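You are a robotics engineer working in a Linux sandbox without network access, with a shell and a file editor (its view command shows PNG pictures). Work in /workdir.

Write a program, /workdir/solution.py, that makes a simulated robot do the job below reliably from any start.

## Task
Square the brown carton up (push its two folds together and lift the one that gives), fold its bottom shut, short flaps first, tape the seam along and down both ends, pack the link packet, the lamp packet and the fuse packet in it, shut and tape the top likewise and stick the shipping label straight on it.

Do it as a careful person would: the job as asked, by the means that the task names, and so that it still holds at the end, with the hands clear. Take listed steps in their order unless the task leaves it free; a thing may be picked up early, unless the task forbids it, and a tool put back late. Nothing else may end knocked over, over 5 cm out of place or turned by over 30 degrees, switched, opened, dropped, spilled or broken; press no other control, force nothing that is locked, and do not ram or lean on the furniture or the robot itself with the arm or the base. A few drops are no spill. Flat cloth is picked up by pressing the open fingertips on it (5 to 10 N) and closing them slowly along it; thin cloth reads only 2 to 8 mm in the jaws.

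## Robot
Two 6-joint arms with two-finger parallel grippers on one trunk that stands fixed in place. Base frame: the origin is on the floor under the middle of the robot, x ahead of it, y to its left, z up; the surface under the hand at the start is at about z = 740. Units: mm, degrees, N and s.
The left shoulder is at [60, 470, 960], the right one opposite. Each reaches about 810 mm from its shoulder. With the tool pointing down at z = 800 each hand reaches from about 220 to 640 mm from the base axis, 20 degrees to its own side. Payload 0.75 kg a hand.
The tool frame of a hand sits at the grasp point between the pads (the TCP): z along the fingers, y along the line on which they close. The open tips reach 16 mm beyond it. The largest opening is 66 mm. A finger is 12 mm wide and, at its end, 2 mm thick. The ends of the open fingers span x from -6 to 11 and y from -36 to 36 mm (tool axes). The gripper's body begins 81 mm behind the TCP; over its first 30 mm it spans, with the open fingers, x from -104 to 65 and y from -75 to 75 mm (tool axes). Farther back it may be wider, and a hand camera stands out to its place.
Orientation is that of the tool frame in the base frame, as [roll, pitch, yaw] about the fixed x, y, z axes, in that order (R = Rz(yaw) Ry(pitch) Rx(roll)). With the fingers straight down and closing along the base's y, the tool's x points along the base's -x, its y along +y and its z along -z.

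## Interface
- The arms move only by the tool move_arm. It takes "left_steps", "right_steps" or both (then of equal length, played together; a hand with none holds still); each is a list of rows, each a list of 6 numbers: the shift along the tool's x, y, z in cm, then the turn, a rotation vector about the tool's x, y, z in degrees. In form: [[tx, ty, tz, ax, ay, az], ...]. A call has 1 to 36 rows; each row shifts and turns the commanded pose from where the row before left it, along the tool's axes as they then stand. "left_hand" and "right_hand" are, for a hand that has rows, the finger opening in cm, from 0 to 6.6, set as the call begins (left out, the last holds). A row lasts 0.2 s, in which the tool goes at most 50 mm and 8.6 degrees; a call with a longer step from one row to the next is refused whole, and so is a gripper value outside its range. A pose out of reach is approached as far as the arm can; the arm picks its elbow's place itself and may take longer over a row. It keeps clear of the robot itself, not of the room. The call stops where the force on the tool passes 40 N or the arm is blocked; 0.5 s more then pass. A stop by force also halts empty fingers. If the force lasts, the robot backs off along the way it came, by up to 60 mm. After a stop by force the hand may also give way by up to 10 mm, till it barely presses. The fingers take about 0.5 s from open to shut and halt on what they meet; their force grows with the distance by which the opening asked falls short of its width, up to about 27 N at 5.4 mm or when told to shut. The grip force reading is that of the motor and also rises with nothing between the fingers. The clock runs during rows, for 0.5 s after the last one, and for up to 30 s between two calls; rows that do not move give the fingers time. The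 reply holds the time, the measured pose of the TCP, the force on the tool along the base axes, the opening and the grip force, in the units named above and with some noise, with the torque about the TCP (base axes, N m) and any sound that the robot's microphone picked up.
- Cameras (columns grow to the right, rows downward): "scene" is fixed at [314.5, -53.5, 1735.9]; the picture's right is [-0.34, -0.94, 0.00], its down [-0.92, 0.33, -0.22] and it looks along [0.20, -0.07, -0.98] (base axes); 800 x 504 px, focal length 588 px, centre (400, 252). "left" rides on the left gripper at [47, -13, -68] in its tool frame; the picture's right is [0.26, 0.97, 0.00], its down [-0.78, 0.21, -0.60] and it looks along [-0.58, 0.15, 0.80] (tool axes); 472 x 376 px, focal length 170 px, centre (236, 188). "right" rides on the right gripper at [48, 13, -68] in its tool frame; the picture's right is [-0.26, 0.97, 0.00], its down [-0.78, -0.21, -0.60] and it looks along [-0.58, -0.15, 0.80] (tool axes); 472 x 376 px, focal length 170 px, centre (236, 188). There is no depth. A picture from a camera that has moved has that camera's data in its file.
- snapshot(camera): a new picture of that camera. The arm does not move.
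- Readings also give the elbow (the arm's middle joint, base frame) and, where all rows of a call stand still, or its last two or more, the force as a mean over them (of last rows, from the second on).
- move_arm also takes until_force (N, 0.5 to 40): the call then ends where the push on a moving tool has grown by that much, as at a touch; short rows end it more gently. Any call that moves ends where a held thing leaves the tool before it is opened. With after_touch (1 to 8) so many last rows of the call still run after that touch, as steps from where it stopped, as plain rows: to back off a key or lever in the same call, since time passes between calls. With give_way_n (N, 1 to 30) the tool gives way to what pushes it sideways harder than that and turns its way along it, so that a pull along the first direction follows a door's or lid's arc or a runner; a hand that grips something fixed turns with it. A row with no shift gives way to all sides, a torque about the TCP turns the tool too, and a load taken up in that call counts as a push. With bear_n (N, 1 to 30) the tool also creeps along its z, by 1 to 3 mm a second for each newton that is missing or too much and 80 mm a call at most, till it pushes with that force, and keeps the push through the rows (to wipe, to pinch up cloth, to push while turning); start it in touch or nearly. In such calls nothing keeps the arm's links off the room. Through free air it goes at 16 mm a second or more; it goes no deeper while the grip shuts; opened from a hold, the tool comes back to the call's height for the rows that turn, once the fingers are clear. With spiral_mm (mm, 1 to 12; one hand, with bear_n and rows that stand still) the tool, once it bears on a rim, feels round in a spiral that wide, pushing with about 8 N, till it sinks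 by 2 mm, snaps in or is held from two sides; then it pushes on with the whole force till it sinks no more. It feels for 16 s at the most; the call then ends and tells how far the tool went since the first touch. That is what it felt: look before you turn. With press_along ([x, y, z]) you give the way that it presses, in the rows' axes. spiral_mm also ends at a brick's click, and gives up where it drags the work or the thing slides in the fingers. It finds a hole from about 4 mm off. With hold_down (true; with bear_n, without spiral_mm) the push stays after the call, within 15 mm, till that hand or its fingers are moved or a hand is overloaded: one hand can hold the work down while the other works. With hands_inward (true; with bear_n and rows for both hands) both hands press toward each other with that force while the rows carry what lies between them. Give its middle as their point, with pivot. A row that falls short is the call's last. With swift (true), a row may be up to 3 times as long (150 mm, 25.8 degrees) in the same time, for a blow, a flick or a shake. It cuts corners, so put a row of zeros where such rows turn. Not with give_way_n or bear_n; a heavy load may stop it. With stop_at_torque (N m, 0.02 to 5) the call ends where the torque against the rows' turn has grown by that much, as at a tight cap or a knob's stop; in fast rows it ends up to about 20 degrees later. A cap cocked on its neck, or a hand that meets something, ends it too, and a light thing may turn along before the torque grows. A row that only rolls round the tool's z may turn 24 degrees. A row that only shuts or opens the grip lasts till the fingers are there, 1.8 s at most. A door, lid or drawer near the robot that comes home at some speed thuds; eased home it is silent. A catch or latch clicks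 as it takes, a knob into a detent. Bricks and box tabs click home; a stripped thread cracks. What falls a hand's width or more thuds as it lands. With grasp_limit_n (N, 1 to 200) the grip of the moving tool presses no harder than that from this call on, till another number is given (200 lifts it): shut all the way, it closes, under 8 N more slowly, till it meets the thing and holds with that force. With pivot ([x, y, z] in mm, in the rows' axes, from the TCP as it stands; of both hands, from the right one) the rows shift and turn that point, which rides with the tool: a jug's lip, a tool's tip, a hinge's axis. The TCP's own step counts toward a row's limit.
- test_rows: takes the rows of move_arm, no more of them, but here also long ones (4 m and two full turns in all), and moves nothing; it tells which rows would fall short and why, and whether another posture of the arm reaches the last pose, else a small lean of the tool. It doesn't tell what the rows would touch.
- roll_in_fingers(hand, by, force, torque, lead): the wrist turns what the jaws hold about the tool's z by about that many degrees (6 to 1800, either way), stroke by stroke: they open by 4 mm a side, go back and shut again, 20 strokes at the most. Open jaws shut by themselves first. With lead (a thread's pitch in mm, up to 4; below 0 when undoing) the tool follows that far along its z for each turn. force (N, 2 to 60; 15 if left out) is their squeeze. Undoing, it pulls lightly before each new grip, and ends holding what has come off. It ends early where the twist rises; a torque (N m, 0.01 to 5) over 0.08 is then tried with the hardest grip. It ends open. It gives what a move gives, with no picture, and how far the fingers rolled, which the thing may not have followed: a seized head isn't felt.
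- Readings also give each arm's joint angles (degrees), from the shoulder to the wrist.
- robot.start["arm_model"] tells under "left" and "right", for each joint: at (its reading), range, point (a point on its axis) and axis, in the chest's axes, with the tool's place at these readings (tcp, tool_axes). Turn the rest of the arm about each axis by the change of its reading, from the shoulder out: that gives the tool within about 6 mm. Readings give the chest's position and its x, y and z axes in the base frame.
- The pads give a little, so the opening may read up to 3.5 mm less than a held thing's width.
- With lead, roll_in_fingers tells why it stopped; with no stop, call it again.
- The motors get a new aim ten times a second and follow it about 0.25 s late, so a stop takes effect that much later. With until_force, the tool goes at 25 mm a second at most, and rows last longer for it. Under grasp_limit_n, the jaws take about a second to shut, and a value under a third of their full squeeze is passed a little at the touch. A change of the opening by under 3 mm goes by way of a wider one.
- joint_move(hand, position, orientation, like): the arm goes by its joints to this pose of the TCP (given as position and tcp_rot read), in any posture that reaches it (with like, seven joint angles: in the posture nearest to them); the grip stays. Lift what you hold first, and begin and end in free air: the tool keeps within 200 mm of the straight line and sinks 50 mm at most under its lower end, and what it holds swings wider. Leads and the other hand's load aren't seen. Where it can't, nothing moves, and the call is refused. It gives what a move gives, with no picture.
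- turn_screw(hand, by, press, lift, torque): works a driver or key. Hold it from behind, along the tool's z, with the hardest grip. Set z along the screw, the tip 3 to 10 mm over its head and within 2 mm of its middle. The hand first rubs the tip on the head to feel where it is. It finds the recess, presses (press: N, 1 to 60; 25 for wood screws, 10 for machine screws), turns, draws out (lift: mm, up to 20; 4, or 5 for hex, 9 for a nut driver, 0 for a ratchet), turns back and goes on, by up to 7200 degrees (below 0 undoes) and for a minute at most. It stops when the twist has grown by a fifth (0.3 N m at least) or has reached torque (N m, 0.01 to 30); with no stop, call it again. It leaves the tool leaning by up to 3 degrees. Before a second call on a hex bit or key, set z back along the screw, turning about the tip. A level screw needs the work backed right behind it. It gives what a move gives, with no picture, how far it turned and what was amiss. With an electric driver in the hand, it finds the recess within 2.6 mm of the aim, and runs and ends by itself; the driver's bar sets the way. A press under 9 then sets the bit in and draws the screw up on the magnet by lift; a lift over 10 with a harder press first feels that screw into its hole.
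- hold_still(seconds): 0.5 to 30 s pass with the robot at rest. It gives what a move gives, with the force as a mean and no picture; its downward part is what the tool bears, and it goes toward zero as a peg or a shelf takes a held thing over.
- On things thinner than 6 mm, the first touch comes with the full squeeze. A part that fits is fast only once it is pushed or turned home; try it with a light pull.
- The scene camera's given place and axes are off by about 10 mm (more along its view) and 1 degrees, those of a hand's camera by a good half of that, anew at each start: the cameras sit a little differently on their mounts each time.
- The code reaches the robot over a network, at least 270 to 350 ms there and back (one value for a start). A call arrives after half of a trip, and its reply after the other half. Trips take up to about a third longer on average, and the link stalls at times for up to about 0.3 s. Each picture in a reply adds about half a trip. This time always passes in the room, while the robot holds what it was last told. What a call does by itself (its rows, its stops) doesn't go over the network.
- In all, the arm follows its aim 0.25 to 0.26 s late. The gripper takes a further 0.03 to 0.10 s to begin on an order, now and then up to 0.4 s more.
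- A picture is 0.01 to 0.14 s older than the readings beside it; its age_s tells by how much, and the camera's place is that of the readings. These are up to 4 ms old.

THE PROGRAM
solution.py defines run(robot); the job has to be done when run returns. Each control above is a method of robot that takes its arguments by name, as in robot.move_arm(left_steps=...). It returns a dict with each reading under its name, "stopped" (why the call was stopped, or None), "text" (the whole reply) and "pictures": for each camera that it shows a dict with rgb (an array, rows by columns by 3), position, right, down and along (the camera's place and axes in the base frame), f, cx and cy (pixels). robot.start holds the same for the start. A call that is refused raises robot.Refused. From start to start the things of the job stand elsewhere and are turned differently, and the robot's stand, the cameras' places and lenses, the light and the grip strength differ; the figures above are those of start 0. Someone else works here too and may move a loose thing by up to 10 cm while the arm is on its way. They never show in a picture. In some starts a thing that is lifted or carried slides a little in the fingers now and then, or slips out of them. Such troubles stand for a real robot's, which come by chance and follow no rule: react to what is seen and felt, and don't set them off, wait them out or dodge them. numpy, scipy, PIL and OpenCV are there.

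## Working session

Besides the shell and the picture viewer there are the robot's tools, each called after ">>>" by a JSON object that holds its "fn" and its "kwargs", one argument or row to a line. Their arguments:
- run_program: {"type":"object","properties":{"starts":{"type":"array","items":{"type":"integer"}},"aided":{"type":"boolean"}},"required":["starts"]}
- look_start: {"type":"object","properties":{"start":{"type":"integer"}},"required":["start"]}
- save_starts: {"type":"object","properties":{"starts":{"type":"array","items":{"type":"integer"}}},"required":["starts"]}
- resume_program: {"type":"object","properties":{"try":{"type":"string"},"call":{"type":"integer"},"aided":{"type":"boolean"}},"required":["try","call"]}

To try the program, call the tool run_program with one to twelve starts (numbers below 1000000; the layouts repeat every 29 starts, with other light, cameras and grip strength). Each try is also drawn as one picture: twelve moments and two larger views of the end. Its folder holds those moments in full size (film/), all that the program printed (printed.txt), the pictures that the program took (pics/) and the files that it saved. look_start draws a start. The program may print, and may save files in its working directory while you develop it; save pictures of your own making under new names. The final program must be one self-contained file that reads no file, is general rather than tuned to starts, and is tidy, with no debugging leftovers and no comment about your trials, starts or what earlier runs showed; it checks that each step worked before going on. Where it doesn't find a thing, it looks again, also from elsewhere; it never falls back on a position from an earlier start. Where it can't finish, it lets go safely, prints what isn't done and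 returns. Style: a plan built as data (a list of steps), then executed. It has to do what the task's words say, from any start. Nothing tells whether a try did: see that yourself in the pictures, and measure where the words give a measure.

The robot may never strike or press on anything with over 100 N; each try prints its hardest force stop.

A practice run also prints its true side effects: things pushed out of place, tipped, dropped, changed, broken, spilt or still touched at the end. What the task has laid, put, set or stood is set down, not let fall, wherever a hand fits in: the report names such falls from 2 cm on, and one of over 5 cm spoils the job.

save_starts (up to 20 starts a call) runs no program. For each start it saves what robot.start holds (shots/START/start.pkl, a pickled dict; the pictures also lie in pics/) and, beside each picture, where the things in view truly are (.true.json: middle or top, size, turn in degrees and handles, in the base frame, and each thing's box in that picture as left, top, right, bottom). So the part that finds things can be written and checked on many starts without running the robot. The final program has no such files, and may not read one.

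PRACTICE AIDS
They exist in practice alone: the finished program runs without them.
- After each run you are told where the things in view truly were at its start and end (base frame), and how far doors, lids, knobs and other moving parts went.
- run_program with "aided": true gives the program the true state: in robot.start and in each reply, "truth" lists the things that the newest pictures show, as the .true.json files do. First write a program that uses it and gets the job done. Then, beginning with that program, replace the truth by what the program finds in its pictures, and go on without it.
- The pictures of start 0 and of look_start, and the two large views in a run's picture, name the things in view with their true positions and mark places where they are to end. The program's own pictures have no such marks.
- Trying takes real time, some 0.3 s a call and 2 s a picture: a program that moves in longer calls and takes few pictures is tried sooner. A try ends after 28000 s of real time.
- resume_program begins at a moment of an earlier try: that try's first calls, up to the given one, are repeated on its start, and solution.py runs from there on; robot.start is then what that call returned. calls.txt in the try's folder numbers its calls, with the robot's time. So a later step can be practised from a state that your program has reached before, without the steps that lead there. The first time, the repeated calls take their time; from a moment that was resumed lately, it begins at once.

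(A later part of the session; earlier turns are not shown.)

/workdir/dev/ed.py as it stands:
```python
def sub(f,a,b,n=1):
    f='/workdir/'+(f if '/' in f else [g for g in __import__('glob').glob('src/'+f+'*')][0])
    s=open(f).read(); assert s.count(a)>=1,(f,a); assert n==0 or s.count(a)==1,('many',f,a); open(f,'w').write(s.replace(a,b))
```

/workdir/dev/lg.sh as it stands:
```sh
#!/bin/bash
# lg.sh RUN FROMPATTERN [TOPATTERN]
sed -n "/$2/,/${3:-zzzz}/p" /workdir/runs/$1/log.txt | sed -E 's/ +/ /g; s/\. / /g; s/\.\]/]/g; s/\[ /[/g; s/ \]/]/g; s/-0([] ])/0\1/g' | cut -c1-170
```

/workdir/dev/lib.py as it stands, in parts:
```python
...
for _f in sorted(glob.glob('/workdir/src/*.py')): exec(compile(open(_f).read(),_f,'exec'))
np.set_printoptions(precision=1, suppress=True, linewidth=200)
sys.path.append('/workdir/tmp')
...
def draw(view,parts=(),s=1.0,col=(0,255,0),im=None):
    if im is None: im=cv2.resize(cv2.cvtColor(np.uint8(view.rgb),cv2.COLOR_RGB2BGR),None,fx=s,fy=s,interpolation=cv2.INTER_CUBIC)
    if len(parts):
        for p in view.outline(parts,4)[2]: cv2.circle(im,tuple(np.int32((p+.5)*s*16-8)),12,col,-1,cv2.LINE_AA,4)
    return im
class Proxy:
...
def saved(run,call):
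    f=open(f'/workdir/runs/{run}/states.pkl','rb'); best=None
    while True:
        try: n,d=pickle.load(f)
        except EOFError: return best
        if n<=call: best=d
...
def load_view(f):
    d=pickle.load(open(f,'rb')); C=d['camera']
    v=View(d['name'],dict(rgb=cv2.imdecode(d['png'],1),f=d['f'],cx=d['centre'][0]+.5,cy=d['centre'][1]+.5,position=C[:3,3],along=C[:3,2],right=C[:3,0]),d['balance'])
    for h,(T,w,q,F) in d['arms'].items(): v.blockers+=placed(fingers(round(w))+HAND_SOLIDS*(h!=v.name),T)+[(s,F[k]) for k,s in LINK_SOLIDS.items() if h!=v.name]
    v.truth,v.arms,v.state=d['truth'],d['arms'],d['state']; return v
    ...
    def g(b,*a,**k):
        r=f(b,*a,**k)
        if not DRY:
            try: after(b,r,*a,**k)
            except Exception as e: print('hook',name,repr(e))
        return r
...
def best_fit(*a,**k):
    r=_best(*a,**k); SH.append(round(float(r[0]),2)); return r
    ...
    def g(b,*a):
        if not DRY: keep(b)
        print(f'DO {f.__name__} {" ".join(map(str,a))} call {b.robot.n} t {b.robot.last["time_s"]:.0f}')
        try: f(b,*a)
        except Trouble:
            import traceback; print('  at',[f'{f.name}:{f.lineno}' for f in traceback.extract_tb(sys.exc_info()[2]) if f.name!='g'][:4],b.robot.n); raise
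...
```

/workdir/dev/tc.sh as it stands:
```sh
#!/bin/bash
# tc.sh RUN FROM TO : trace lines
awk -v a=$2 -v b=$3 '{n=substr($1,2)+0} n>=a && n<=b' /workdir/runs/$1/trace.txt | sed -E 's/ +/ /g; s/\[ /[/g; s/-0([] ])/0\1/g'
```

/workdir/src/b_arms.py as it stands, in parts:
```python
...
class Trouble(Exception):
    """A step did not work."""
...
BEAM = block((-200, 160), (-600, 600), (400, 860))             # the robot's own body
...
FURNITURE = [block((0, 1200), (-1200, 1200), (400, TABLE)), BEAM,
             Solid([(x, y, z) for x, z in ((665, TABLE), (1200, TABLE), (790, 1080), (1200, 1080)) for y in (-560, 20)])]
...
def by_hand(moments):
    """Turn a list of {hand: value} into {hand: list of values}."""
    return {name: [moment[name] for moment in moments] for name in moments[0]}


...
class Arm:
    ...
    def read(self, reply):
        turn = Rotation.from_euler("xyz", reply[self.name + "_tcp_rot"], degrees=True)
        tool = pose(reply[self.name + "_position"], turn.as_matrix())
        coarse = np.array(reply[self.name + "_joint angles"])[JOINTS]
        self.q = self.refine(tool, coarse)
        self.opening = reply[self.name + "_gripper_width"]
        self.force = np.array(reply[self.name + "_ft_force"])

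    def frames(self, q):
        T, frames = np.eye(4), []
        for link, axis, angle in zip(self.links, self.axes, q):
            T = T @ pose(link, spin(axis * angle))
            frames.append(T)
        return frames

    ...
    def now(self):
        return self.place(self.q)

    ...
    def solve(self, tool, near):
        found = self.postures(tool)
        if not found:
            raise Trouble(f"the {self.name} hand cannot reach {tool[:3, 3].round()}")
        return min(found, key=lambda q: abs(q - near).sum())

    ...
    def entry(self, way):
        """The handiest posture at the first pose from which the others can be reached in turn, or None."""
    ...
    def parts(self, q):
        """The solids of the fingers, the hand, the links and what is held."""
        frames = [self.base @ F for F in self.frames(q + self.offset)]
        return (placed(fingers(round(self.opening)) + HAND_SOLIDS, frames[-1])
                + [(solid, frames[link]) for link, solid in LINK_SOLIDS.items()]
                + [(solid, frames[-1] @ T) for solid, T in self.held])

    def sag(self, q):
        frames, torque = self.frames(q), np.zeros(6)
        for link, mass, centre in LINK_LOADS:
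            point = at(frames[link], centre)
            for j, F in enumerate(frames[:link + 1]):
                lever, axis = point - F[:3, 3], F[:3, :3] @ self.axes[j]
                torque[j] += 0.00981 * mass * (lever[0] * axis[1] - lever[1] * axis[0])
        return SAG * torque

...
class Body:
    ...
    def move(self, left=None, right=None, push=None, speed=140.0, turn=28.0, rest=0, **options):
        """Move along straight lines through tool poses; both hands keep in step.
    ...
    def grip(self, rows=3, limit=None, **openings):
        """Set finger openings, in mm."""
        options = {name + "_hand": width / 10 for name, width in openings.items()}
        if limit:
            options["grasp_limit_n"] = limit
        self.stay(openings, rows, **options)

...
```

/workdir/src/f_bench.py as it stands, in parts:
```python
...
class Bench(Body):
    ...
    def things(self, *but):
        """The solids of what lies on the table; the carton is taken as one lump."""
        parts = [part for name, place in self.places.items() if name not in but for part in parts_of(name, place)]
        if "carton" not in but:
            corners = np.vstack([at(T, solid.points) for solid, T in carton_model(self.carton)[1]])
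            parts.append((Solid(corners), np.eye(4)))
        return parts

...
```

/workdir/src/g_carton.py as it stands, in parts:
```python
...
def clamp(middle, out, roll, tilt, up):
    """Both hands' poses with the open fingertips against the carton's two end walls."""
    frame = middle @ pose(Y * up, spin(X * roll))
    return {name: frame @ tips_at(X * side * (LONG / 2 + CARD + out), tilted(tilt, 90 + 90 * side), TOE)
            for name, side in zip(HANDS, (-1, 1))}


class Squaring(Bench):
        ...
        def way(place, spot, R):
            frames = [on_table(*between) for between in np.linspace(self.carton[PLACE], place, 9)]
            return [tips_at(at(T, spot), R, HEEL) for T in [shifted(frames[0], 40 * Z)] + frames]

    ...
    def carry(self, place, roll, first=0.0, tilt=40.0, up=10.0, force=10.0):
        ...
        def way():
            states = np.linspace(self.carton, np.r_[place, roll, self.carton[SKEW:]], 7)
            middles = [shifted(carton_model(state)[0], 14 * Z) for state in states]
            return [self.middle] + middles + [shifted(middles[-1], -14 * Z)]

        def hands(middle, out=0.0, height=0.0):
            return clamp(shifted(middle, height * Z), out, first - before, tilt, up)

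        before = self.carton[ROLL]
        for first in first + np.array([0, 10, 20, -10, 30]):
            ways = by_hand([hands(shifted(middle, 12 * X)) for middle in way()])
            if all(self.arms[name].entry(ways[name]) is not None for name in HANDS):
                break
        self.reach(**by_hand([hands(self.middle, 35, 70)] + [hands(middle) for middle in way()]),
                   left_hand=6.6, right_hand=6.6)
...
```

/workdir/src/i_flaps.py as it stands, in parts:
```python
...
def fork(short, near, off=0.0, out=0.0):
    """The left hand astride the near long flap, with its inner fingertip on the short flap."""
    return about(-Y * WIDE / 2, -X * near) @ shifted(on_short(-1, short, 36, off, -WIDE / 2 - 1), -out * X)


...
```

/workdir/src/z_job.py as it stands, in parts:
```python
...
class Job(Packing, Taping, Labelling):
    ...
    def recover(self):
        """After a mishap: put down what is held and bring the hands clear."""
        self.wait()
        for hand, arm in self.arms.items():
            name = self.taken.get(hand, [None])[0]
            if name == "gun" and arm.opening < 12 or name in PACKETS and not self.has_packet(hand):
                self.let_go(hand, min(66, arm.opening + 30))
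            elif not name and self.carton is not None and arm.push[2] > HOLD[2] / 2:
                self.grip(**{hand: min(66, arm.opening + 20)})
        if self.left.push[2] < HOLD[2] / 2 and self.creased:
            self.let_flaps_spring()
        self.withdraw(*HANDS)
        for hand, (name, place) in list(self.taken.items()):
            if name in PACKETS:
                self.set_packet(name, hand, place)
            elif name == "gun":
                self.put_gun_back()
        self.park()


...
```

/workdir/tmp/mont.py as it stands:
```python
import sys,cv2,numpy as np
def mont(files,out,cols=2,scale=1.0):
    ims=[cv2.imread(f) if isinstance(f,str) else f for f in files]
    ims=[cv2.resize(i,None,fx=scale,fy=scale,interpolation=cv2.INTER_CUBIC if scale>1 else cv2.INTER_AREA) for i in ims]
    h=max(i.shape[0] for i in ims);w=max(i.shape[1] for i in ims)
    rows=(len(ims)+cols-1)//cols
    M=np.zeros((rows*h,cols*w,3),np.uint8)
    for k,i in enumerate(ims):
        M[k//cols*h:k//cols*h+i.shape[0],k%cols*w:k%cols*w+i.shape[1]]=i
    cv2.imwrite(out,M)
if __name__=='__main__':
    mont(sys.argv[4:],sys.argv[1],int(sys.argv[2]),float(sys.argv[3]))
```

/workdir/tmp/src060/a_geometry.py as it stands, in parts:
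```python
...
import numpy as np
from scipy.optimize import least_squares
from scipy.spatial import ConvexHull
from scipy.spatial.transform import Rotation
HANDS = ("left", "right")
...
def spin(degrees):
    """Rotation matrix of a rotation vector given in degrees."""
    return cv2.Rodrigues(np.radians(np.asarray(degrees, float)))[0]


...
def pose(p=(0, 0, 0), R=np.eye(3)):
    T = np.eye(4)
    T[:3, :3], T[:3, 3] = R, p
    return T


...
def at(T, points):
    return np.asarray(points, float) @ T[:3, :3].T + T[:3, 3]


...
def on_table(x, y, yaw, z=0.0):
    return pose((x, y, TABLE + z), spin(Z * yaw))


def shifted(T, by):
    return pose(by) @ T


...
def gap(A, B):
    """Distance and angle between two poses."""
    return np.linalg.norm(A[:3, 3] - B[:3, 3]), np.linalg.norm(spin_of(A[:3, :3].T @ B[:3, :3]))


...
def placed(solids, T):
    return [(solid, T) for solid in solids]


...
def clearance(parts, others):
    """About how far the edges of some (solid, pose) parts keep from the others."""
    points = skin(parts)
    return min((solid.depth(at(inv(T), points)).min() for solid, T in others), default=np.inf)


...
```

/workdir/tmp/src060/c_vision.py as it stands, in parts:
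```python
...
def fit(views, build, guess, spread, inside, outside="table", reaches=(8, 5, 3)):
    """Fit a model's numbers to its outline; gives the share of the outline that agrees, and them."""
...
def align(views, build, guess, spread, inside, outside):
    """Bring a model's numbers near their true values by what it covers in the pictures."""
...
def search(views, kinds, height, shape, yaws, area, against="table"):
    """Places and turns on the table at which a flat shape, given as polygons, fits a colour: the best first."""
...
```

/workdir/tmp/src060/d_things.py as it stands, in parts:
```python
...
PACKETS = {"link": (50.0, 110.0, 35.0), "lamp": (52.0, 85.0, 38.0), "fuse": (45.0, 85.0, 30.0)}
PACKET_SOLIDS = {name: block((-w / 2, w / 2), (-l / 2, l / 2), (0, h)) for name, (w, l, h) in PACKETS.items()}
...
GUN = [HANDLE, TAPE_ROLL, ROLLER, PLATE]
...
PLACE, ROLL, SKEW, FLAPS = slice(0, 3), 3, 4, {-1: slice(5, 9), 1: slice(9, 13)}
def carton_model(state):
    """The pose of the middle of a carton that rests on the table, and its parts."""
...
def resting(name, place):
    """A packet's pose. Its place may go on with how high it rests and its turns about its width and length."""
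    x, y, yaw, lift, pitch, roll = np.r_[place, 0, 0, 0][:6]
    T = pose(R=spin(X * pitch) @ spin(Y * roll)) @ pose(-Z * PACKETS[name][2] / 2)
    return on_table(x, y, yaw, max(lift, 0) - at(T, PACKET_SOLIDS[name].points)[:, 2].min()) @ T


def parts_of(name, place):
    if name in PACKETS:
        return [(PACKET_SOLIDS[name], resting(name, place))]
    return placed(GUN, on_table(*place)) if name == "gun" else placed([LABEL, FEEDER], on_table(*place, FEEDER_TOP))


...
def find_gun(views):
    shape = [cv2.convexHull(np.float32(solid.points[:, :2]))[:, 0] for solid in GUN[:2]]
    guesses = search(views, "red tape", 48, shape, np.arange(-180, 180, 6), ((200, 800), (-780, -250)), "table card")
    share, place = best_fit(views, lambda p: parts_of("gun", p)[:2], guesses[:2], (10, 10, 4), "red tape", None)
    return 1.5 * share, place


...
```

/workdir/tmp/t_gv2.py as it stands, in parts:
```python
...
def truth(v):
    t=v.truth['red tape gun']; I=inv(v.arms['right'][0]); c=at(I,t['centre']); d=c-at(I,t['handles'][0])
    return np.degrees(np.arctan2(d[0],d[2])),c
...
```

```bash
cd /workdir && sed -n 303,340p runs/063_start105/calls.txt | tr '\n' ';'; python - <<'EOF'
import sys; sys.path.append('tmp')
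from mont import mont
import cv2
ims=[cv2.imread(f'runs/063_start105/pics/{n}_left.png') for n in (338,362,386,394)]
mont(ims,'tmp/m.png',2)
EOF
```

```text
303 574.1 s snapshot;304 574.6 s snapshot;305 580.0 s move_arm;306 580.3 s snapshot;307 580.9 s snapshot;308 582.5 s move_arm;309 583.9 s move_arm;310 586.0 s move_arm;311 588.2 s move_arm;312 589.5 s hold_still;313 591.0 s move_arm;314 592.4 s move_arm;315 593.5 s move_arm;316 595.5 s move_arm;317 597.5 s move_arm;318 598.7 s joint_move;319 599.7 s joint_move;320 604.4 s move_arm;321 604.7 s snapshot;322 605.3 s snapshot;323 605.8 s snapshot;324 606.7 s snapshot;325 607.2 s snapshot;326 607.9 s snapshot;327 608.4 s snapshot;328 609.0 s snapshot;329 614.3 s move_arm;330 614.6 s snapshot;331 615.2 s snapshot;332 616.8 s move_arm;333 618.2 s move_arm;334 620.3 s move_arm;335 622.8 s move_arm;336 624.1 s hold_still;337 625.6 s move_arm;338 627.0 s move_arm;339 628.0 s move_arm;340 630.1 s move_arm;
```

View /workdir/tmp/m.png

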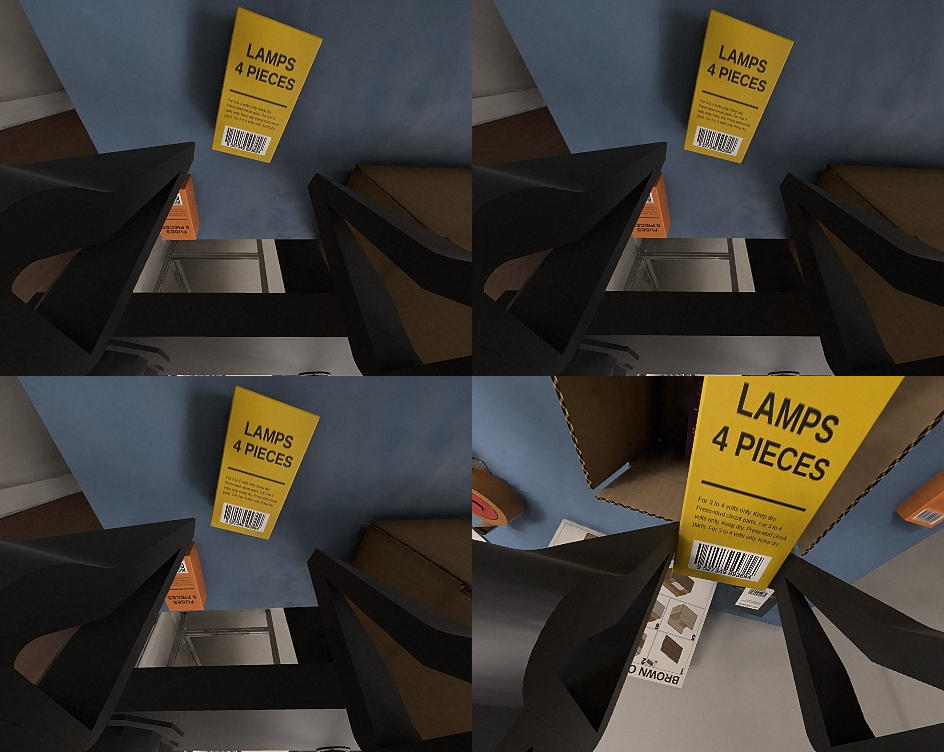

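```bash
cd /workdir && dev/tc.sh 062_start23 156 180; echo; grep -h "fold_far:13[6-8]" runs/062_start*/trace.txt runs/060*/trace.txt | sed -E 's/ +/ /g; s/\[ /[/g' | grep ":138" | cut -c1-90; dev/lg.sh 062_start23 "DO fold_shorts" "DO take_gun" | head -30
```

```text
[156] fold_shorts:88 l [371 -103 932] e[-1 -1 -5] F[7 -9 -1] w28 r [369 -255 934] e[-1 0 -2] F[1 1 -4] w28 
[157] follow:328 l [301 -51 936] e[0 -2 -2] F[4 -6 -2] w28 r [395 -247 941] e[0 -1 -2] F[-6 -2 0] w0 
[160] catch_shorts:99 l [303 -60 937] e[0 -1 -1] F[-4 6 0] w28 r [396 -247 942] e[0 -1 -1] F[-6 -2 0] w0 
[161] catch_shorts:102 l [302 -104 938] e[-1 0 0] F[-4 6 0] w28 
[162] catch_shorts:103 l [302 -118 910] e[1 1 1] F[-5 9 1] w28 r [395 -230 904] e[-1 0 0] F[-2 -1 4] w0 
[163] catch_shorts:106 l [302 -119 910] e[0 0 0] F[3 -4 4] w3 
[164] catch_shorts:108 l [304 -119 911] e[0 0 1] F[-7 7 1] w3 
[165] catch_shorts:110 r [395 -230 1002] e[-1 0 -2] F[2 1 -3] w0 
[166] fold_far:120 r [457 -192 970] e[1 -1 0] F[0 0 3] w0 
[167] fold_far:126 l [305 -119 910] e[1 -1 0] F[1 -8 6] w3 r [423 -192 962] e[-1 -2 -3] F[15 1 1] w0 
[168] fold_far:126 l [306 -119 910] e[2 0 0] F[-8 5 1] w3 r [395 -188 943] e[-3 2 -1] F[9 1 5] w0 
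[169] fold_far:126 l [307 -117 910] e[3 2 0] F[-1 3 2] w3 r [386 -188 912] e[-4 2 -1] F[4 2 4] w0 
[170] fold_far:131 r [386 -188 912] e[-4 2 -2] F[-3 0 15] w0 
[171] fold_far:136 l [307 -117 910] e[4 1 0] F[7 -8 0] w3 
[172] fold_far:137 l [299 -117 911] e[4 1 -3] F[8 -11 -1] w22 
[173] fold_far:138 l [299 -64 913] e[-3 -4 -15] F[11 -20 -11] w23 
[176] recover:18 l [300 -63 916] e[3 1 1] F[2 -1 -4] w25 
[177] recover:18 r [371 -167 918] e[-1 1 3] F[-1 -1 0] w20 
[178] withdraw:463 l [302 -63 917] e[5 1 3] F[0 -1 -3] w25 r [372 -167 918] e[0 1 4] F[-1 -1 0] w20 
[179] withdraw:472 l [312 -44 1005] e[5 0 10] F[0 -1 -4] w25 
[180] withdraw:472 r [380 -188 1001] e[1 0 5] F[1 -1 -3] w20 

[174] fold_far:138 l [318 -60 924] e[1 -0 -4] F[6 -8 -0] w21 
[428] fold_far:138 l [319 -56 858] e[2 -0 -2] F[6 -7 -4] w22 
[173] fold_far:138 l [299 -64 913] e[-3 -4 -15] F[11 -20 -11] w23 
[557] fold_far:138 l [307 -55 858] e[1 -1 -2] F[6 -8 -4] w22 
[179] fold_far:138 l [308 -56 923] e[2 -0 -4] F[7 -8 -2] w22 
[450] fold_far:138 l [300 -57 857] e[0 -1 -2] F[6 -6 -4] w22 
[187] fold_far:138 l [312 -55 924] e[-1 -1 -3] F[7 -8 -1] w22 
[439] fold_far:138 l [319 -53 856] e[-0 -1 -4] F[6 -8 -4] w22 
[159] fold_far:138 l [303 -57 927] e[1 -0 -1] F[7 -8 -3] w22 
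[425] fold_far:138 l [306 -53 858] e[1 -1 -2] F[5 -7 -4] w22 
[194] fold_far:138 l [322 -55 927] e[2 -0 -0] F[7 -8 -3] w22 
[464] fold_far:138 l [327 -53 858] e[2 -0 -2] F[7 -9 -4] w23 
[157] fold_far:138 l [299 -56 926] e[-1 1 -1] F[6 -9 -1] w22 
[500] fold_far:138 l [301 -54 859] e[2 -2 -1] F[6 -8 -3] w22 
DO fold_shorts call 153 t 300
DO fold_far call 156 t 312
[159] loc catch_shorts:97 [372 -179 -91 -90 91] 0.81 err [-5.4 0.3 0.2 0 0.2] fl [0 62 0 59] [2 -1]
DO fold_near call 173 t 346
 [174] stopped in row 4 (left hand): the force on the tool passed its limit at 40 N (the readings are from after the stop); the commanded pose is now the measured one
 at ['fold_near:150', 'reach:368', 'swing:346', 'follow:328'] 174
Trying to shut and tape its bottom: a move was stopped: stopped in row 4 (left hand): the force on the tool passed its limit at 40 N (the readings are from after the stop
DO stand taping -90 call 187 t 371
[190] loc stand:220 [361 -157 -102 -90 87] 0.92 err [-4 0.5 -0.3 0.1 -0.2] fl [15 89 52 80] [15 89]
[194] loc carry:199 [360 -157 -101 -90 87] 0.68 err [-4.5 -0.1 0 0.1 0.1] fl [15 89 52 88] [15 89]
[205] loc carry:211 [369 -178 -88 -90 88] 0.66 err [-4.1 -0.1 -0.1 0.1 0.2] fl [15 88 51 85] [15 89]
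DO fold_shorts call 205 t 395
DO fold_far call 205 t 395
DO fold_near call 211 t 412
[216] loc fold_near:151 [369 -177 -88 -90 87] 0.88 err [-3.4 0.7 0 0.1 -0.5] fl [15 90 90 90] [13 90]
[230] loc fold_near:163 [370 -176 -86 -90 87] 0.92 err [-4.2 0.1 -0.1 -0.1 0.2] fl [90 90 90 90] [90 90]
DO take_gun call 230 t 445
DO fold_shorts call 299 t 575
DO fold_far call 299 t 575
DO fold_near call 305 t 591
[310] loc fold_near:151 [370 -174 -86 -90 87] 0.83 err [-3.2 1.1 0.3 0.1 -0.4] fl [90 90 90 90] [49 90]
[321] loc fold_near:163 [372 -173 -85 -90 87] 0.91 err [-4.3 0 0 0.1 0.1] fl [90 90 90 90] [90 90]
DO take_gun call 321 t 622
DO fold_shorts call 535 t 999
DO fold_far call 538 t 1010
[541] loc catch_shorts:97 [371 -176 -93 90 88] 0.8 err [-3.6 0.5 0 0 0.2] fl [0 61 1 58] [1 3]
DO fold_near call 557 t 1046
[562] loc fold_near:151 [370 -180 -96 90 89] 0.97 err [-3.6 0.4 0.2 0.2 0.7] fl [90 90 19 90] [90 17] !-2.4,2.2
[575] loc fold_near:163 [369 -180 -96 90 89] 0.94 err [-4.8 0.1 0.3 0 0.2] fl [90 90 90 90] [90 90] !-2.4,2.2
DO take_gun call 575 t 1077
```

```bash
cd /workdir && dev/lg.sh 062_start28 "STEP 4" "STEP 5"; dev/tc.sh 062_start28 280 310; grep -l leant runs/0[56]*/*.txt | head -20
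```

```text
STEP 4 turn it over call 275 t 556
DO stand packing 90 call 275 t 556
[278] loc stand:220 [393 -173 -91 -90 89] 0.77 err [4.4 -1.9 -0.4 -0.1 0.5] fl [90 90 90 90] [90 90]
[285] loc carry:199 [392 -173 -91 -90 89] 0.77 err [4.1 -1.2 -0.2 -0.1 0] fl [90 90 90 90] [90 90]
[295] loc carry:211 [398 -167 -89 0 89] 0.74 err [4.3 -2.1 0.4 -0.2 0] fl [0 0 1 0] [0 0]
[299] loc carry:199 [399 -166 -89 0 88] 0.71 err [5.3 -1.6 0 -0.1 -0.5] fl [0 0 1 0] [0 0]
 [301] the left wrist leant on something, up to 6 N
 [302] the left wrist leant on something, up to 9 N
 [303] the left wrist leant on something, up to 12 N
 [304] the left wrist leant on something, up to 9 N
 [305] the left wrist leant on something, up to 9 N
[311] loc carry:211 [402 -166 -91 90 89] 0.72 err [4.3 -2.3 -0.1 0.5 0.2] fl [1 0 1 0] [0 0]
[317] loc carry:199 [402 -166 -92 90 88] 0.68 err [4.5 -1.9 -0.3 0.2 -0.2] fl [1 0 1 0] [0 0]
[327] loc carry:211 [360 -7 -92 90 88] 0.65 err [5.9 -1.8 -0.9 0.6 -0.7] fl [1 0 1 0] [0 0]
STEP 5 pack the link packet call 327 t 652
[282] follow:328 l [392 -33 927] e[1 1 0] F[-7 4 2] w66 r [387 -312 927] e[2 0 1] F[-5 1 2] w66 
[286] carry:202 l [390 -53 857] e[0 0 0] F[-6 5 4] w66 r [386 -292 856] e[0 -1 0] F[-3 0 2] w66 
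[287] carry:204 l [392 -67 857] e[2 2 0] F[-8 10 5] w66 r [388 -280 856] e[2 -3 -1] F[0 -3 2] w66 
[288] carry:206 l [393 -68 857] e[3 1 1] F[-1 10 2] w66 r [389 -280 856] e[2 -3 -1] F[-2 -8 1] w66 
[290] carry:207 l [398 -60 810] e[-2 1 0] F[-6 14 5] w66 r [403 -272 810] e[3 -3 1] F[-2 -9 3] w66 
[291] carry:209 l [400 -60 809] e[-1 1 0] F[0 0 2] w66 r [403 -272 809] e[3 -3 -1] F[0 0 0] w66 
[292] carry:210 l [398 -21 878] e[-2 0 -1] F[5 -4 -6] w66 r [400 -309 878] e[0 0 -2] F[4 0 -4] w66 
[296] follow:328 l [396 -28 880] e[-1 0 -1] F[-7 4 3] w66 r [403 -306 881] e[1 0 0] F[-4 1 3] w66 
[300] carry:202 l [397 -48 815] e[-2 -1 3] F[-7 5 4] w66 r [399 -285 812] e[-2 1 0] F[-4 0 3] w66 
[301] settle:453 l [398 -49 814] e[-1 -2 2] F[-7 5 5] w66 r [402 -285 811] e[1 1 0] F[-5 0 3] w66 
[302] settle:453 l [398 -49 814] e[-1 -2 2] F[3 -2 4] w66 
[303] carry:204 l [407 -57 814] e[8 5 2] F[-8 8 7] w66 r [402 -270 810] e[1 0 -1] F[0 -3 2] w66 
[304] carry:206 l [409 -58 814] e[10 4 2] F[-9 14 6] w66 r [403 -270 811] e[2 0 -1] F[-3 -7 2] w66 
[306] carry:207 l [404 -59 795] e[4 2 2] F[-5 11 8] w66 r [404 -271 795] e[4 -2 2] F[-3 -8 7] w66 
[307] carry:209 l [403 -58 790] e[3 2 -3] F[0 0 3] w66 r [403 -271 792] e[4 -2 -1] F[-1 -1 2] w66 
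[308] carry:210 l [400 -20 856] e[0 1 -7] F[4 -5 -6] w66 r [402 -307 862] e[2 2 -1] F[5 0 -5] w66 
runs/055_start1/log.txt
runs/062_start28/log.txt
```

```bash
cd /workdir && cat > tmp/t_lean.py <<'EOF'
import sys; sys.path.insert(0,'/workdir/dev')
from lib import *
def show(run,call):
    b=Job.__new__(Job); b.__dict__.update(saved(run,call))
    P=b.left.parts(b.left.q); names=['f1','f2','body','motor','cam?','cam2','upper','fore','wrist']
    obs={n:parts_of(n,p) for n,p in b.places.items()}; obs.update(table=[(FURNITURE[0],np.eye(4))],beam=[(BEAM,np.eye(4))],carton=carton_model(b.carton)[1])
    print(run,call,b.left.q,b.left.now[:3,2]*100,b.left.now[:3,0]*100,b.table[:2,3], 'wrist',(b.left.base@b.left.frames(b.left.q+b.left.offset)[4])[:3,3])
    for n,p in zip(names,P):
        o={k:round(min(clearance([p],v),clearance(v,[p]) if k not in('table','beam') else 999)) for k,v in obs.items()}
        print('  ',n,{k:v for k,v in o.items() if v<45})
for a in sys.argv[1:]:
    r,c=a.split(':'); show(r,int(c))
EOF
python tmp/t_lean.py 062_start28:303 062_start28:301; grep -B3 -A1 leant runs/055_start1/log.txt | cut -c1-120 | head; ls runs/062_start28/film
```

```text
062_start28 303 [ 37.2  63.2  68.  -78.3 -65.2 116.4] [-25.9 -95.7 -13. ] [-86.8  28.9 -40.3] [302.4 274.9] wrist [467.4 147.9 843.9]
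   f1 {'table': 19, 'carton': 4}
   f2 {'carton': 6}
   body {'label': 25, 'table': 8}
   motor {'label': -7, 'fuse': 36}
   cam? {'label': 17}
   cam2 {'table': 38}
   upper {}
   fore {}
   wrist {'label': -10, 'fuse': 40}
062_start28 301 [ 37.   61.8  71.5 -78.3 -66.4 113.7] [-27.3 -95.3 -13. ] [-85.9  30.3 -41.3] [302.4 274.9] wrist [461.2 154.8 843.6]
   f1 {'table': 19, 'carton': 12}
   f2 {'carton': 14}
   body {'label': 21, 'table': 8}
   motor {'label': -7, 'fuse': 34}
   cam? {'label': 18}
   cam2 {'table': 37}
   upper {}
   fore {}
   wrist {'label': -9, 'fuse': 32}
[167] loc fold_shorts:71 [ 358. -177.  -89.  -90.   88.] 0.87 err [ 2.6  3.2  0.6 -0.  -0.1] fl [0. 0. 0. 0.] [ 1. -1.]
DO fold_longs  call 170 t 314
[173] loc catch_shorts:98 [ 357. -173.  -88.  -90.   89.] 0.9 err [ 1.   4.1  1.5 -0.  -0.3] fl [ 0. 62.  0. 58.] [ 3. -
  [187] the right upper arm leant on something, up to 17 N
  [187] heard: thud
00_0s.png
01_206s.png
02_528s.png
03_667s.png
04_710s.png
05_813s.png
06_851s.png
07_967s.png
08_1010s.png
09_1048s.png
10_1123s.png
11_1129s.png
```

```bash
cd /workdir && cp -r src tmp/src063 && cat dev/dry.py && python - <<'EOF'
import sys; sys.path.insert(0,'dev')
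from ed import sub
sub('b','''options = {name + "_hand": width / 10 for name, width in openings.items()}''','''options = {name + "_hand": min(width, 66) / 10 for name, width in openings.items()}''')
sub('z','min(66, arm.opening + 30)','arm.opening + 30')
sub('z','min(66, arm.opening + 20)','arm.opening + 20')
sub('a','from scipy.optimize import least_squares\n','')
sub('dev/lib.py',"np.set_printoptions","from scipy.optimize import least_squares\nnp.set_printoptions")
sub('g','''        def hands(middle, out=0.0, height=0.0):
            return clamp(shifted(middle, height * Z), out, first - before, tilt, up)

        before = self.carton[ROLL]
        for first in first + np.array([0, 10, 20, -10, 30]):
            ways = by_hand([hands(shifted(middle, 12 * X)) for middle in way()])
            if all(self.arms[name].entry(ways[name]) is not None for name in HANDS):
                break
''','''        def hands(middle, out=0.0, height=0.0, more=0.0):
            return clamp(shifted(middle, height * Z), out, first + more - before, tilt, up)

        def room(more):
            ways = by_hand([hands(shifted(middle, 12 * X), more=more) for middle in way()])
            return min(0, *(self.arms[name].room_on(ways[name], self.things("carton")) for name in HANDS))

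        before = self.carton[ROLL]
        first += max((0, 10, 20, -10, 30), key=room)
''')
sub('b','''    def sag(self, q):''','''    def room_on(self, way, others):
        """How far the arm keeps from the others at the poses of a way; minus infinity if it cannot go it."""
        q = self.entry(way)
        return -np.inf if q is None else min(clearance(self.parts(self.solve(tool, q)), others) for tool in way)

    def sag(self, q):''')
EOF
```

```text
"""python dev/dry.py LAYOUTS... : run the plan on an ideal kinematic robot with ideal eyes"""
import sys,os
sys.path.insert(0,'/workdir/dev')
import lib
from lib import *
lib.DRY=True
def layout(k):
    f=f'/workdir/ck/layout{k}.pkl'
    if not os.path.exists(f):
        s0=pickle.load(open(f'/workdir/shots/{k}/start.pkl','rb')); T={}
        for g in glob.glob(f'/workdir/shots/{k}/pics/*.true.json'): T.update({t['name'].replace('brown carton ',''):t for t in json.load(open(g))['things']})
        P=lambda n,a=0:np.r_[T[n]['centre'][:2],T[n]['yaw']+a]
        pl={n:P(n+' packet') for n in PACKETS}; pl['label']=P('shipping label',90); V=[View('scene',s0['pictures']['scene'])]
        pl['gun']=P('red tape gun') if 'red tape gun' in T else {1:np.r_[480,-470,10.],6:np.r_[464,-506,10.]}.get(k,find_gun(V)[1])
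        c=true_state(T,flat_state(find_flat(V))); tb=search(V,"table",0,[oblong((0,400),(-800,0))],np.arange(-12,13,2),((100,700),(-560,560)),"grey")[0]
        pickle.dump((pl,c[:3],tb),open(f,'wb'))
    return pickle.load(open(f,'rb'))
class Fake:
    Refused=KeyError; truth={}
    def __init__(s,k): s.start=pickle.load(open(f'/workdir/shots/{k}/start.pkl','rb')); s.n=0; s.last={'time_s':0}; s.L=layout(k)
    def __getattr__(s,k):
        def f(**kw):
            s.n+=1; s.last['time_s']+=.9+.2*max([len(v) for n,v in kw.items() if n.endswith('_steps')]+[0])
            for h in HANDS:
                if h+'_hand' in kw:
                    w=kw[h+'_hand']*10; a=s.b.arms[h]
                    for n,p in s.b.places.items():
                        if w==0 and clearance(placed(fingers(0),a.aimed),parts_of(n,p))<0: w={'gun':21.7,'label':0}.get(n) if n not in PACKETS else abs((inv(resting(n,p))@a.aimed)[:3,1]).round()@PACKETS[n]-1
                    a.opening=w
            return {}
        return f
def take(b,r):
    for a in b.arms.values(): a.q=a.goal.copy()
    if abs(b.right.push[1])>15: b.right.q=b.right.solve(shifted(b.right.now,12*Y),b.right.q)
def survey(b):
    pl,c,tb=b.robot.L; b.places={k:v.copy() for k,v in pl.items()}; b.carton=flat_state(c); b.table=on_table(*tb); b.scene=np.eye(4); b.park(); exec(os.environ.get('ODD',''))
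Body.take=take; Bench.find=lambda *a,**k:None; Bench.locate=lambda *a,**k:0.; PLAN[0].actions[0]=(survey,)
Job.seen_outside=lambda b,n:n in b.places; Job.seen_inside=lambda b,n:n not in b.places and not b.taken
_room=Body.room; _swing=Body.swing
def room(b,*a): r=_room(b,*a); b._r.append(r); return r
def swing(b,*a,**k):
    b._r=[]; _swing(b,*a,**k)
    if max(b._r)<0 or len(b._r)>16: print('   route',who(),len(b._r),round(max(b._r)))
Body.room=room; Body.swing=swing
_set=Job.set_packet
def setp(b,n,h,p): print('  ',n,h[0],round(np.degrees(np.arccos(-b.arms[h].aimed[2,2].clip(-1,1)))),p[:3].round().astype(int).tolist(),end=''); _set(b,n,h,p)
Job.set_packet=setp
if os.path.exists('/workdir/dev/dry_more.py'): exec(open('/workdir/dev/dry_more.py').read())
def go(r,last=None):
    b=r.b=Job(r); t=time.time()
    for i,step in enumerate(PLAN[:last]):
        try:
            for f,*a in step.actions: f(b,*a)
        except Trouble as e:
            import traceback; print(' FAIL',step.what,e,[f'{f.name}:{f.lineno}' for f in traceback.extract_tb(e.__traceback__)][1:4]); return False
    print(' ok',r.n,'calls',round(r.last['time_s']),'s cpu',round(time.time()-t)); report(); return True
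if __name__=='__main__':
    for k in sys.argv[2:] or range(19):
        r=Fake(int(k)); print(k,r.L[2][:2].astype(int),end=''); go(r,int(sys.argv[1]))
```

```bash
cd /workdir && python - <<'EOF'
import sys; sys.path.insert(0,'dev')
from ed import sub
sub('i','''self.rim @ [fork(89, 25) @ pose(-9 * Y), fork(89, 25, 0, 45) @ pose((0, -9, -20))]''','''self.rim @ [fork(89, 25, *away) @ pose(-9 * Y) for away in ((0, 0), (14, 3), (16, 58))]''')
sub('i','''            self.move(left=self.left.way_out[1], speed=50)
''','''            self.move(left=self.left.way_out[1], speed=50)
            self.move(left=self.left.way_out[2], speed=50)
            if gap(self.left.now, self.left.aimed)[0] > 12:
                raise Trouble("the left fingers hang on the carton")
''')
EOF
nproc; (for g in "0 1 2 3 4 5 6" "7 8 9 10 11 12 13" "14 15 16 17 18 19 20 21" "22 23 24 25 26 27 28"; do python dev/dry.py 20 $g > tmp/dry_${g%% *}.txt 2>&1 & done; wait); cat tmp/dry_{0,7,14,22}.txt | sed -E 's/ +(link|lamp|fuse) [lr] [0-9]+ \[[^]]*\]/./g' | cut -c1-150; python - <<'EOF'
import glob,re
n=k=0
for f in sorted(glob.glob('/workdir/runs/0[56]*/log.txt')):
    for blk in open(f).read().split('DO take_gun')[1:]:
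        blk=blk.split('DO check_tape')[0].split('STEP')[0]; n+=1
        if 'left the tool' in blk or 'thud' in blk: k+=1; print(f[14:-8],[l.strip()[:70] for l in blk.split('\n') if 'left the tool' in l or 'thud' in l or 'find gun' in l][:6])
print(n,k)
EOF
```

```text
2
0 [298 274]....
  from [ 78.   58.1  21.1 142.3 -79.8 -20.2] [] 608
 ok 309 calls 794 s cpu 30
1 [244 326]...
  from [ 80.3  57.5  22.3 141.5 -80.7 -18. ] [] 607
 ok 295 calls 753 s cpu 19
2 [246 324]..
  from [ 80.3  57.5  22.3 141.5 -80.7 -18. ] [] 607
 ok 285 calls 728 s cpu 17
3 [343 250].....
  from [ 77.6  56.3  20.5 132.3 -79.4 -17.6] [] 609

  from [ 74.6  56.8  23.6 142.9 -77.4 -21.4] [] 607
 ok 320 calls 815 s cpu 61
4 [291 277]...
  from [ 81.8  57.1  21.8 131.  -80.3 -13.9] [] 608

  from [ 78.6  56.6  24.  142.2 -78.5 -19.6] [] 606
 ok 296 calls 765 s cpu 19
5 [200 277]......
  from [ 80.3  57.5  22.3 141.5 -80.7 -18. ] [] 607
 ok 325 calls 834 s cpu 25
6 [244 324]..
  from [ 80.3  57.5  22.3 141.5 -80.7 -18. ] [] 607
 ok 285 calls 732 s cpu 8
7 [292 272]...
  from [ 81.7  56.9  22.3 131.  -80.1 -13.7] [] 607

  from [ 78.6  56.5  24.3 142.2 -78.3 -19.6] [] 606
 ok 303 calls 778 s cpu 21
8 [296 276]...
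  from [ 81.2  56.2  23.7 131.  -79.3 -13.5] [] 607

  from [ 78.3  58.4  20.6 142.2 -80.1 -20.2] [] 608
 ok 296 calls 762 s cpu 29
9 [244 324].
  from [ 80.3  57.4  22.4 141.5 -80.7 -18. ] [] 607
 ok 275 calls 715 s cpu 17
10 [240 324]..
  from [ 80.3  57.5  22.3 141.5 -80.7 -18. ] [] 607
 ok 285 calls 734 s cpu 20
11 [299 274]...
  from [ 77.9  57.8  21.7 142.3 -79.5 -20.1] [] 608
 ok 302 calls 776 s cpu 27
12 [195 272]...
  from [ 80.3  57.4  22.5 141.5 -80.6 -18. ] [] 607
 ok 295 calls 756 s cpu 22
13 [200 273]...
  from [ 80.3  57.4  22.4 141.5 -80.7 -18. ] [] 607
 ok 294 calls 756 s cpu 21
14 [297 278]...
  from [ 78.1  58.2  20.9 142.2 -80.  -20.2] [] 608
 ok 295 calls 759 s cpu 20
15 [295 271]....
  from [ 81.3  56.3  23.5 131.  -79.4 -13.5] [] 607

  from [ 78.3  58.5  20.3 142.2 -80.3 -20.2] [] 608
 ok 306 calls 794 s cpu 23
16 [245 325]...
  from [ 80.3  57.4  22.4 141.5 -80.7 -18. ] [] 607
 ok 295 calls 757 s cpu 18
17 [242 275]...
  from [ 80.3  57.5  22.2 141.5 -80.7 -18.1] [] 607
 ok 295 calls 761 s cpu 21
18 [295 305].
  from [ 81.3  56.3  23.4 131.  -79.5 -13.5] [] 607

  from [ 78.4  58.5  20.3 142.2 -80.3 -20.2] [] 608
 ok 276 calls 714 s cpu 15
19 [294 324]...
  from [ 81.5  56.5  23.  131.  -79.7 -13.6] [] 607

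  from [ 78.5  56.6  26.9 141.6 -76.7 -17.1] [] 604
 ok 304 calls 776 s cpu 17
20 [289 277]..
  from [ 82.   57.4  21.2 130.9 -80.6 -13.9] [] 608

  from [ 78.8  56.8  23.7 142.2 -78.7 -19.5] [] 607
 ok 289 calls 740 s cpu 17
21 [293 373]..
  from [ 81.5  56.7  22.6 131.  -79.9 -13.7] [] 607

  from [ 78.4  56.4  24.5 142.3 -78.1 -19.6] [] 606
 ok 282 calls 731 s cpu 17
22 [241 326]..
  from [ 80.3  57.5  22.2 141.5 -80.7 -18. ] [] 607
 ok 285 calls 730 s cpu 17
23 [242 325]...
  from [ 80.3  57.5  22.3 141.5 -80.7 -18. ] [] 607
 ok 295 calls 755 s cpu 17
24 [247 324]...
  from [ 80.3  57.5  22.4 141.5 -80.7 -18. ] [] 607
 ok 295 calls 747 s cpu 18
25 [199 277]...
  from [ 80.3  57.5  22.3 141.5 -80.7 -18. ] [] 607
 ok 303 calls 790 s cpu 20
26 [295 276]...
  from [ 81.4  56.4  23.2 131.  -79.6 -13.6] [] 607

  from [ 78.4  58.6  20.  142.2 -80.4 -20.2] [] 608
 ok 295 calls 753 s cpu 20
27 [240 327]..
  from [ 80.3  57.5  22.3 141.5 -80.7 -18. ] [] 607
 ok 285 calls 736 s cpu 18
28 [302 275].....
  from [ 77.7  57.5  22.3 142.3 -79.1 -20.1] [] 607
 ok 311 calls 812 s cpu 54
058_start11 ['[221] find gun[ 515. -555.   -1.]E[4. 1. 2.] [0.58]', '[225] stopped in row 8 (right hand): the held thing left the tool; the']
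059_start4 ['[533] find gun[ 561. -558.   12.]E[4. 4. 1.] [0.55]', '[579] stopped in row 8 (right hand): the held thing left the tool; the', '[584] find gun[ 570. -579.   -7.]E[  6.   0. -10.] [0.35]']
060_start25 ['[863] find gun[ 399. -557.   25.] [0.55]', '[899] stopped in row 1 (right hand): the held thing left the tool; the', '[911] find gun[ 434. -572.   11.] [0.42]']
060_start27 ['[487] find gun[ 492. -518.    4.] [0.62]', '[491] stopped in row 8 (right hand): the held thing left the tool; the', '[496] find gun[ 491. -515.    5.] [0.64]', '[500] find gun[ 492. -519.    3.] [0.62]']
96 4
```

```bash
cd /workdir && ls -d runs/*start38; python - <<'EOF'
import sys; sys.path.insert(0,'dev')
from ed import sub
sub('d','''def parts_of(name, place):
    if name in PACKETS:
        return [(PACKET_SOLIDS[name], resting(name, place))]
    return placed(GUN, on_table(*place)) if''','''def lying_gun(place):
    """The gun's pose. Its place goes on with a roll of -90 or 90 if it stands on its tape and the end of its handle."""
    x, y, yaw, roll = np.r_[place, 0][:4]
    T = pose(R=spin(-Y * np.interp(roll, (-90, 0, 90), (20.5, 0, 7.3))) @ spin(X * roll)) @ pose(-29 * Z)
    return on_table(x, y, yaw, -min(at(T, solid.points)[:, 2].min() for solid in GUN)) @ T


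def parts_of(name, place):
    if name in PACKETS:
        return [(PACKET_SOLIDS[name], resting(name, place))]
    return placed(GUN, lying_gun(place)) if''')
sub('d','''def find_gun(views):
    shape''','''def find_gun(views):
    """How well the gun is seen, and where: on its plate or, failing that, on its edge."""
    def build(place):
        return parts_of("gun", place)[:2]

    shape''')
sub('d','''    share, place = best_fit(views, lambda p: parts_of("gun", p)[:2], guesses[:2], (10, 10, 4), "red tape", None)
    return 1.5 * share, place
''','''    share, place = best_fit(views, build, guesses[:2], (10, 10, 4), "red tape", None)
    if share < 0.34:
        guesses = [align(views, build, np.r_[guess, roll], (20, 20, 10, 0), "red tape", "table card")
                   for guess in guesses[:2] for roll in (0, -90, 90)]
        odd = best_fit(views, build, guesses, (8, 8, 4, 0), "red tape", None)
        if odd[0] > share + 0.04:
            share, place = odd[0], odd[1][:4 if odd[1][3] else 3]
    return 1.5 * share, place
''')
EOF
cat > tmp/t_edge.py <<'EOF'
import sys; sys.path.insert(0,'/workdir/dev')
from lib import *
ims=[]
for r in sys.argv[1:]:
    fs=sorted(glob.glob(f'{r}/v*_right.pkl')); last=None
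    for f in fs:
        n=int(f.split('/v')[-1][:3])
        if n<100: continue
        sc=[g for g in sorted(glob.glob(f'{r}/v*_scene.pkl')) if int(g.split('/v')[-1][:3])<n][-1]
        V=[load_view(sc),load_view(f)]; t=V[1].truth.get('red tape gun')
        if not t or t['foot_top_z'][0]>745: continue
        t0=time.time(); s,p=find_gun(V); print(n,round(s,2),p,lying_gun(p)[:3,3]+29*lying_gun(p)[:3,2],'true',t['centre'],t['yaw'],t['tilt'],round(time.time()-t0,1))
        if t['tilt']>10: ims.append(draw(V[1],parts_of('gun',p),.7))
if ims: mont(ims[:12],'/workdir/tmp/m.png',4)
EOF
python tmp/t_edge.py runs/*start38
```

```text
runs/062_start38
103 0.89 [ 404.2 -459.9  -13.8  -90. ] [ 404.2 -459.9  789.2] true [403.0, -457.0, 789.0] -12.0 90 0.5
105 0.75 [ 403.6 -458.1  -12.6  -90. ] [ 403.6 -458.1  789.2] true [403.0, -457.0, 789.0] -12.0 90 0.4
107 0.58 [ 404.8 -458.6  -22.4] [ 404.8 -458.6  769. ] true [403.0, -457.0, 789.0] -12.0 90 0.2
109 0.88 [ 402.8 -459.2  -13.3  -90. ] [ 402.8 -459.2  789.2] true [403.0, -457.0, 789.0] -12.0 90 0.4
111 0.9 [ 403.1 -459.2  -13.3  -90. ] [ 403.1 -459.2  789.2] true [403.0, -457.0, 789.0] -12.0 90 0.5
114 0.83 [ 404.2 -458.4  -12.6  -90. ] [ 404.2 -458.4  789.2] true [403.0, -457.0, 789.0] -12.0 90 0.5
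117 0.58 [ 405.3 -458.   -21.9] [ 405.3 -458.   769. ] true [403.0, -457.0, 789.0] -12.0 90 0.3
120 0.9 [ 403.1 -459.   -13.2  -90. ] [ 403.1 -459.   789.2] true [403.0, -457.0, 789.0] -12.0 90 0.5
123 0.56 [ 405.4 -458.8  -22.3] [ 405.4 -458.8  769. ] true [403.0, -457.0, 789.0] -12.0 90 0.2
126 0.77 [ 403.2 -458.2  -12.8  -90. ] [ 403.2 -458.2  789.2] true [403.0, -457.0, 789.0] -12.0 90 0.5
129 0.56 [ 404.9 -460.2  -22.7] [ 404.9 -460.2  769. ] true [403.0, -457.0, 789.0] -12.0 90 0.2
132 0.93 [ 402.9 -459.5  -13.5  -90. ] [ 402.9 -459.5  789.2] true [403.0, -457.0, 789.0] -12.0 90 0.5
141 0.57 [ 405.7 -459.9  -20.4] [ 405.7 -459.9  769. ] true [403.0, -458.0, 789.0] -11.0 90 0.2
144 0.81 [ 403.5 -459.5  -10.9  -90. ] [ 403.5 -459.5  789.2] true [403.0, -458.0, 789.0] -11.0 90 0.5
147 0.52 [ 404.4 -460.2  -21.6] [ 404.4 -460.2  769. ] true [403.0, -458.0, 789.0] -11.0 90 0.2
150 0.9 [ 402.6 -459.6  -11.4  -90. ] [ 402.6 -459.6  789.2] true [403.0, -458.0, 789.0] -11.0 90 0.5
153 0.54 [ 405.5 -460.7  -21.2] [ 405.5 -460.7  769. ] true [403.0, -458.0, 789.0] -11.0 90 0.2
156 0.82 [ 403.1 -459.3  -10.9  -90. ] [ 403.1 -459.3  789.2] true [403.0, -458.0, 789.0] -11.0 90 0.5
159 0.64 [ 404.4 -461.3  -21.6] [ 404.4 -461.3  769. ] true [403.0, -458.0, 789.0] -11.0 90 0.2
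167 0.52 [ 406.  -461.8  -20.6] [ 406.  -461.8  769. ] true [403.0, -459.0, 789.0] -10.0 90 0.2
170 0.8 [ 404.1 -460.5   -9.9  -90. ] [ 404.1 -460.5  789.2] true [403.0, -459.0, 789.0] -10.0 90 0.5
173 0.6 [ 404.8 -461.1  -20.4] [ 404.8 -461.1  769. ] true [403.0, -459.0, 789.0] -10.0 90 0.2
176 0.54 [ 405.7 -461.4  -20.4] [ 405.7 -461.4  769. ] true [403.0, -459.0, 789.0] -10.0 90 0.2
179 0.76 [ 404.4 -460.5   -9.9  -90. ] [ 404.4 -460.5  789.2] true [403.0, -459.0, 789.0] -10.0 90 0.5
182 0.62 [ 405.4 -462.5  -20.9] [ 405.4 -462.5  769. ] true [403.0, -459.0, 789.0] -10.0 90 0.2
190 0.96 [ 402.8 -460.4   -9.1  -90. ] [ 402.8 -460.4  789.2] true [403.0, -460.0, 789.0] -9.0 90 0.5
193 0.51 [ 406.1 -460.8  -17.6] [ 406.1 -460.8  769. ] true [403.0, -460.0, 789.0] -9.0 90 0.2
196 0.64 [ 405.  -464.3  -20.5] [ 405.  -464.3  769. ] true [403.0, -460.0, 789.0] -9.0 90 0.2
```

```bash
cd /workdir && cat > tmp/t_edge2.py <<'EOF'
import sys; sys.path.insert(0,'/workdir/dev')
from lib import *
import re
build=lambda p: parts_of('gun',p)[:2]
shape = [cv2.convexHull(np.float32(solid.points[:, :2]))[:, 0] for solid in GUN[:2]]
R=[]
for r in sys.argv[1:]:
    for l in open(r+'/log.txt'):
        m=re.match(r'\[(\d+)\] find gun',l)
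        if not m: continue
        n=int(m[1]); V={}
        for k in range(n-2,n+1):
            for f in glob.glob(f'{r}/v{k:03d}_*.pkl'): v=load_view(f); V[v.name]=v
        V=list(V.values())
        g=search(V, "red tape", 48, shape, np.arange(-180, 180, 6), ((200, 800), (-780, -250)), "table card")
        s,p=best_fit(V, build, g[:2], (10, 10, 4), "red tape", None)
        o=[fit(V,build,align(V, build, np.r_[p, roll], (20, 20, 10, 0), "red tape", "table card"),(8,8,4,0),"red tape",None)[0] for roll in (0,-90,90)]
        R.append((r[5:],n,s,*o))
for edge in (0,1):
    Q=sorted([q for q in R if (q[0].endswith('38') and q[1]>100)==edge],key=lambda q:max(q[4:])-max(q[2:4]))
    print(len(Q),np.percentile([max(q[4:])-max(q[2:4]) for q in Q],[0,10,50,90,100])*100, np.percentile([q[3]-q[2] for q in Q],[0,10,50,90,100])*100)
    for q in (Q[:4] if edge else Q[-8:]): print(q[:2],np.array(q[2:])*100)
EOF
python tmp/t_edge2.py runs/059_* runs/060_* runs/062_*
```

```text
161 [-46.5 -30.9 -22.8 -16.9  23.8] [-20.6  -1.6   0.8   3.5   7.7]
('059_start17', 35) [59.  58.2 48.2 30.1]
('059_start34', 35) [48.8 52.3 41.6 31.6]
('060_start25', 35) [44.  42.1 35.8 21.3]
('062_start25', 35) [44.  44.  35.8 24.9]
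('059_start4', 35) [47.6 50.4 42.9 34.5]
('059_start12', 35) [47.  46.6 41.7 28.9]
('059_start14', 35) [52.9 51.  47.7 26.6]
('059_start4', 584) [34.5 31.7 58.3 34.7]
7 [ 8.5  8.8 11.3 29.9 31.6] [-1.7 -1.2 -0.1  2.5  5.5]
('062_start38', 159) [42.8 42.2 51.3 20.9]
('062_start38', 173) [40.3 45.9 54.9 23.7]
('062_start38', 196) [42.5 42.4 52.8 24.5]
('062_start38', 182) [41.4 42.  53.3 24.9]
```

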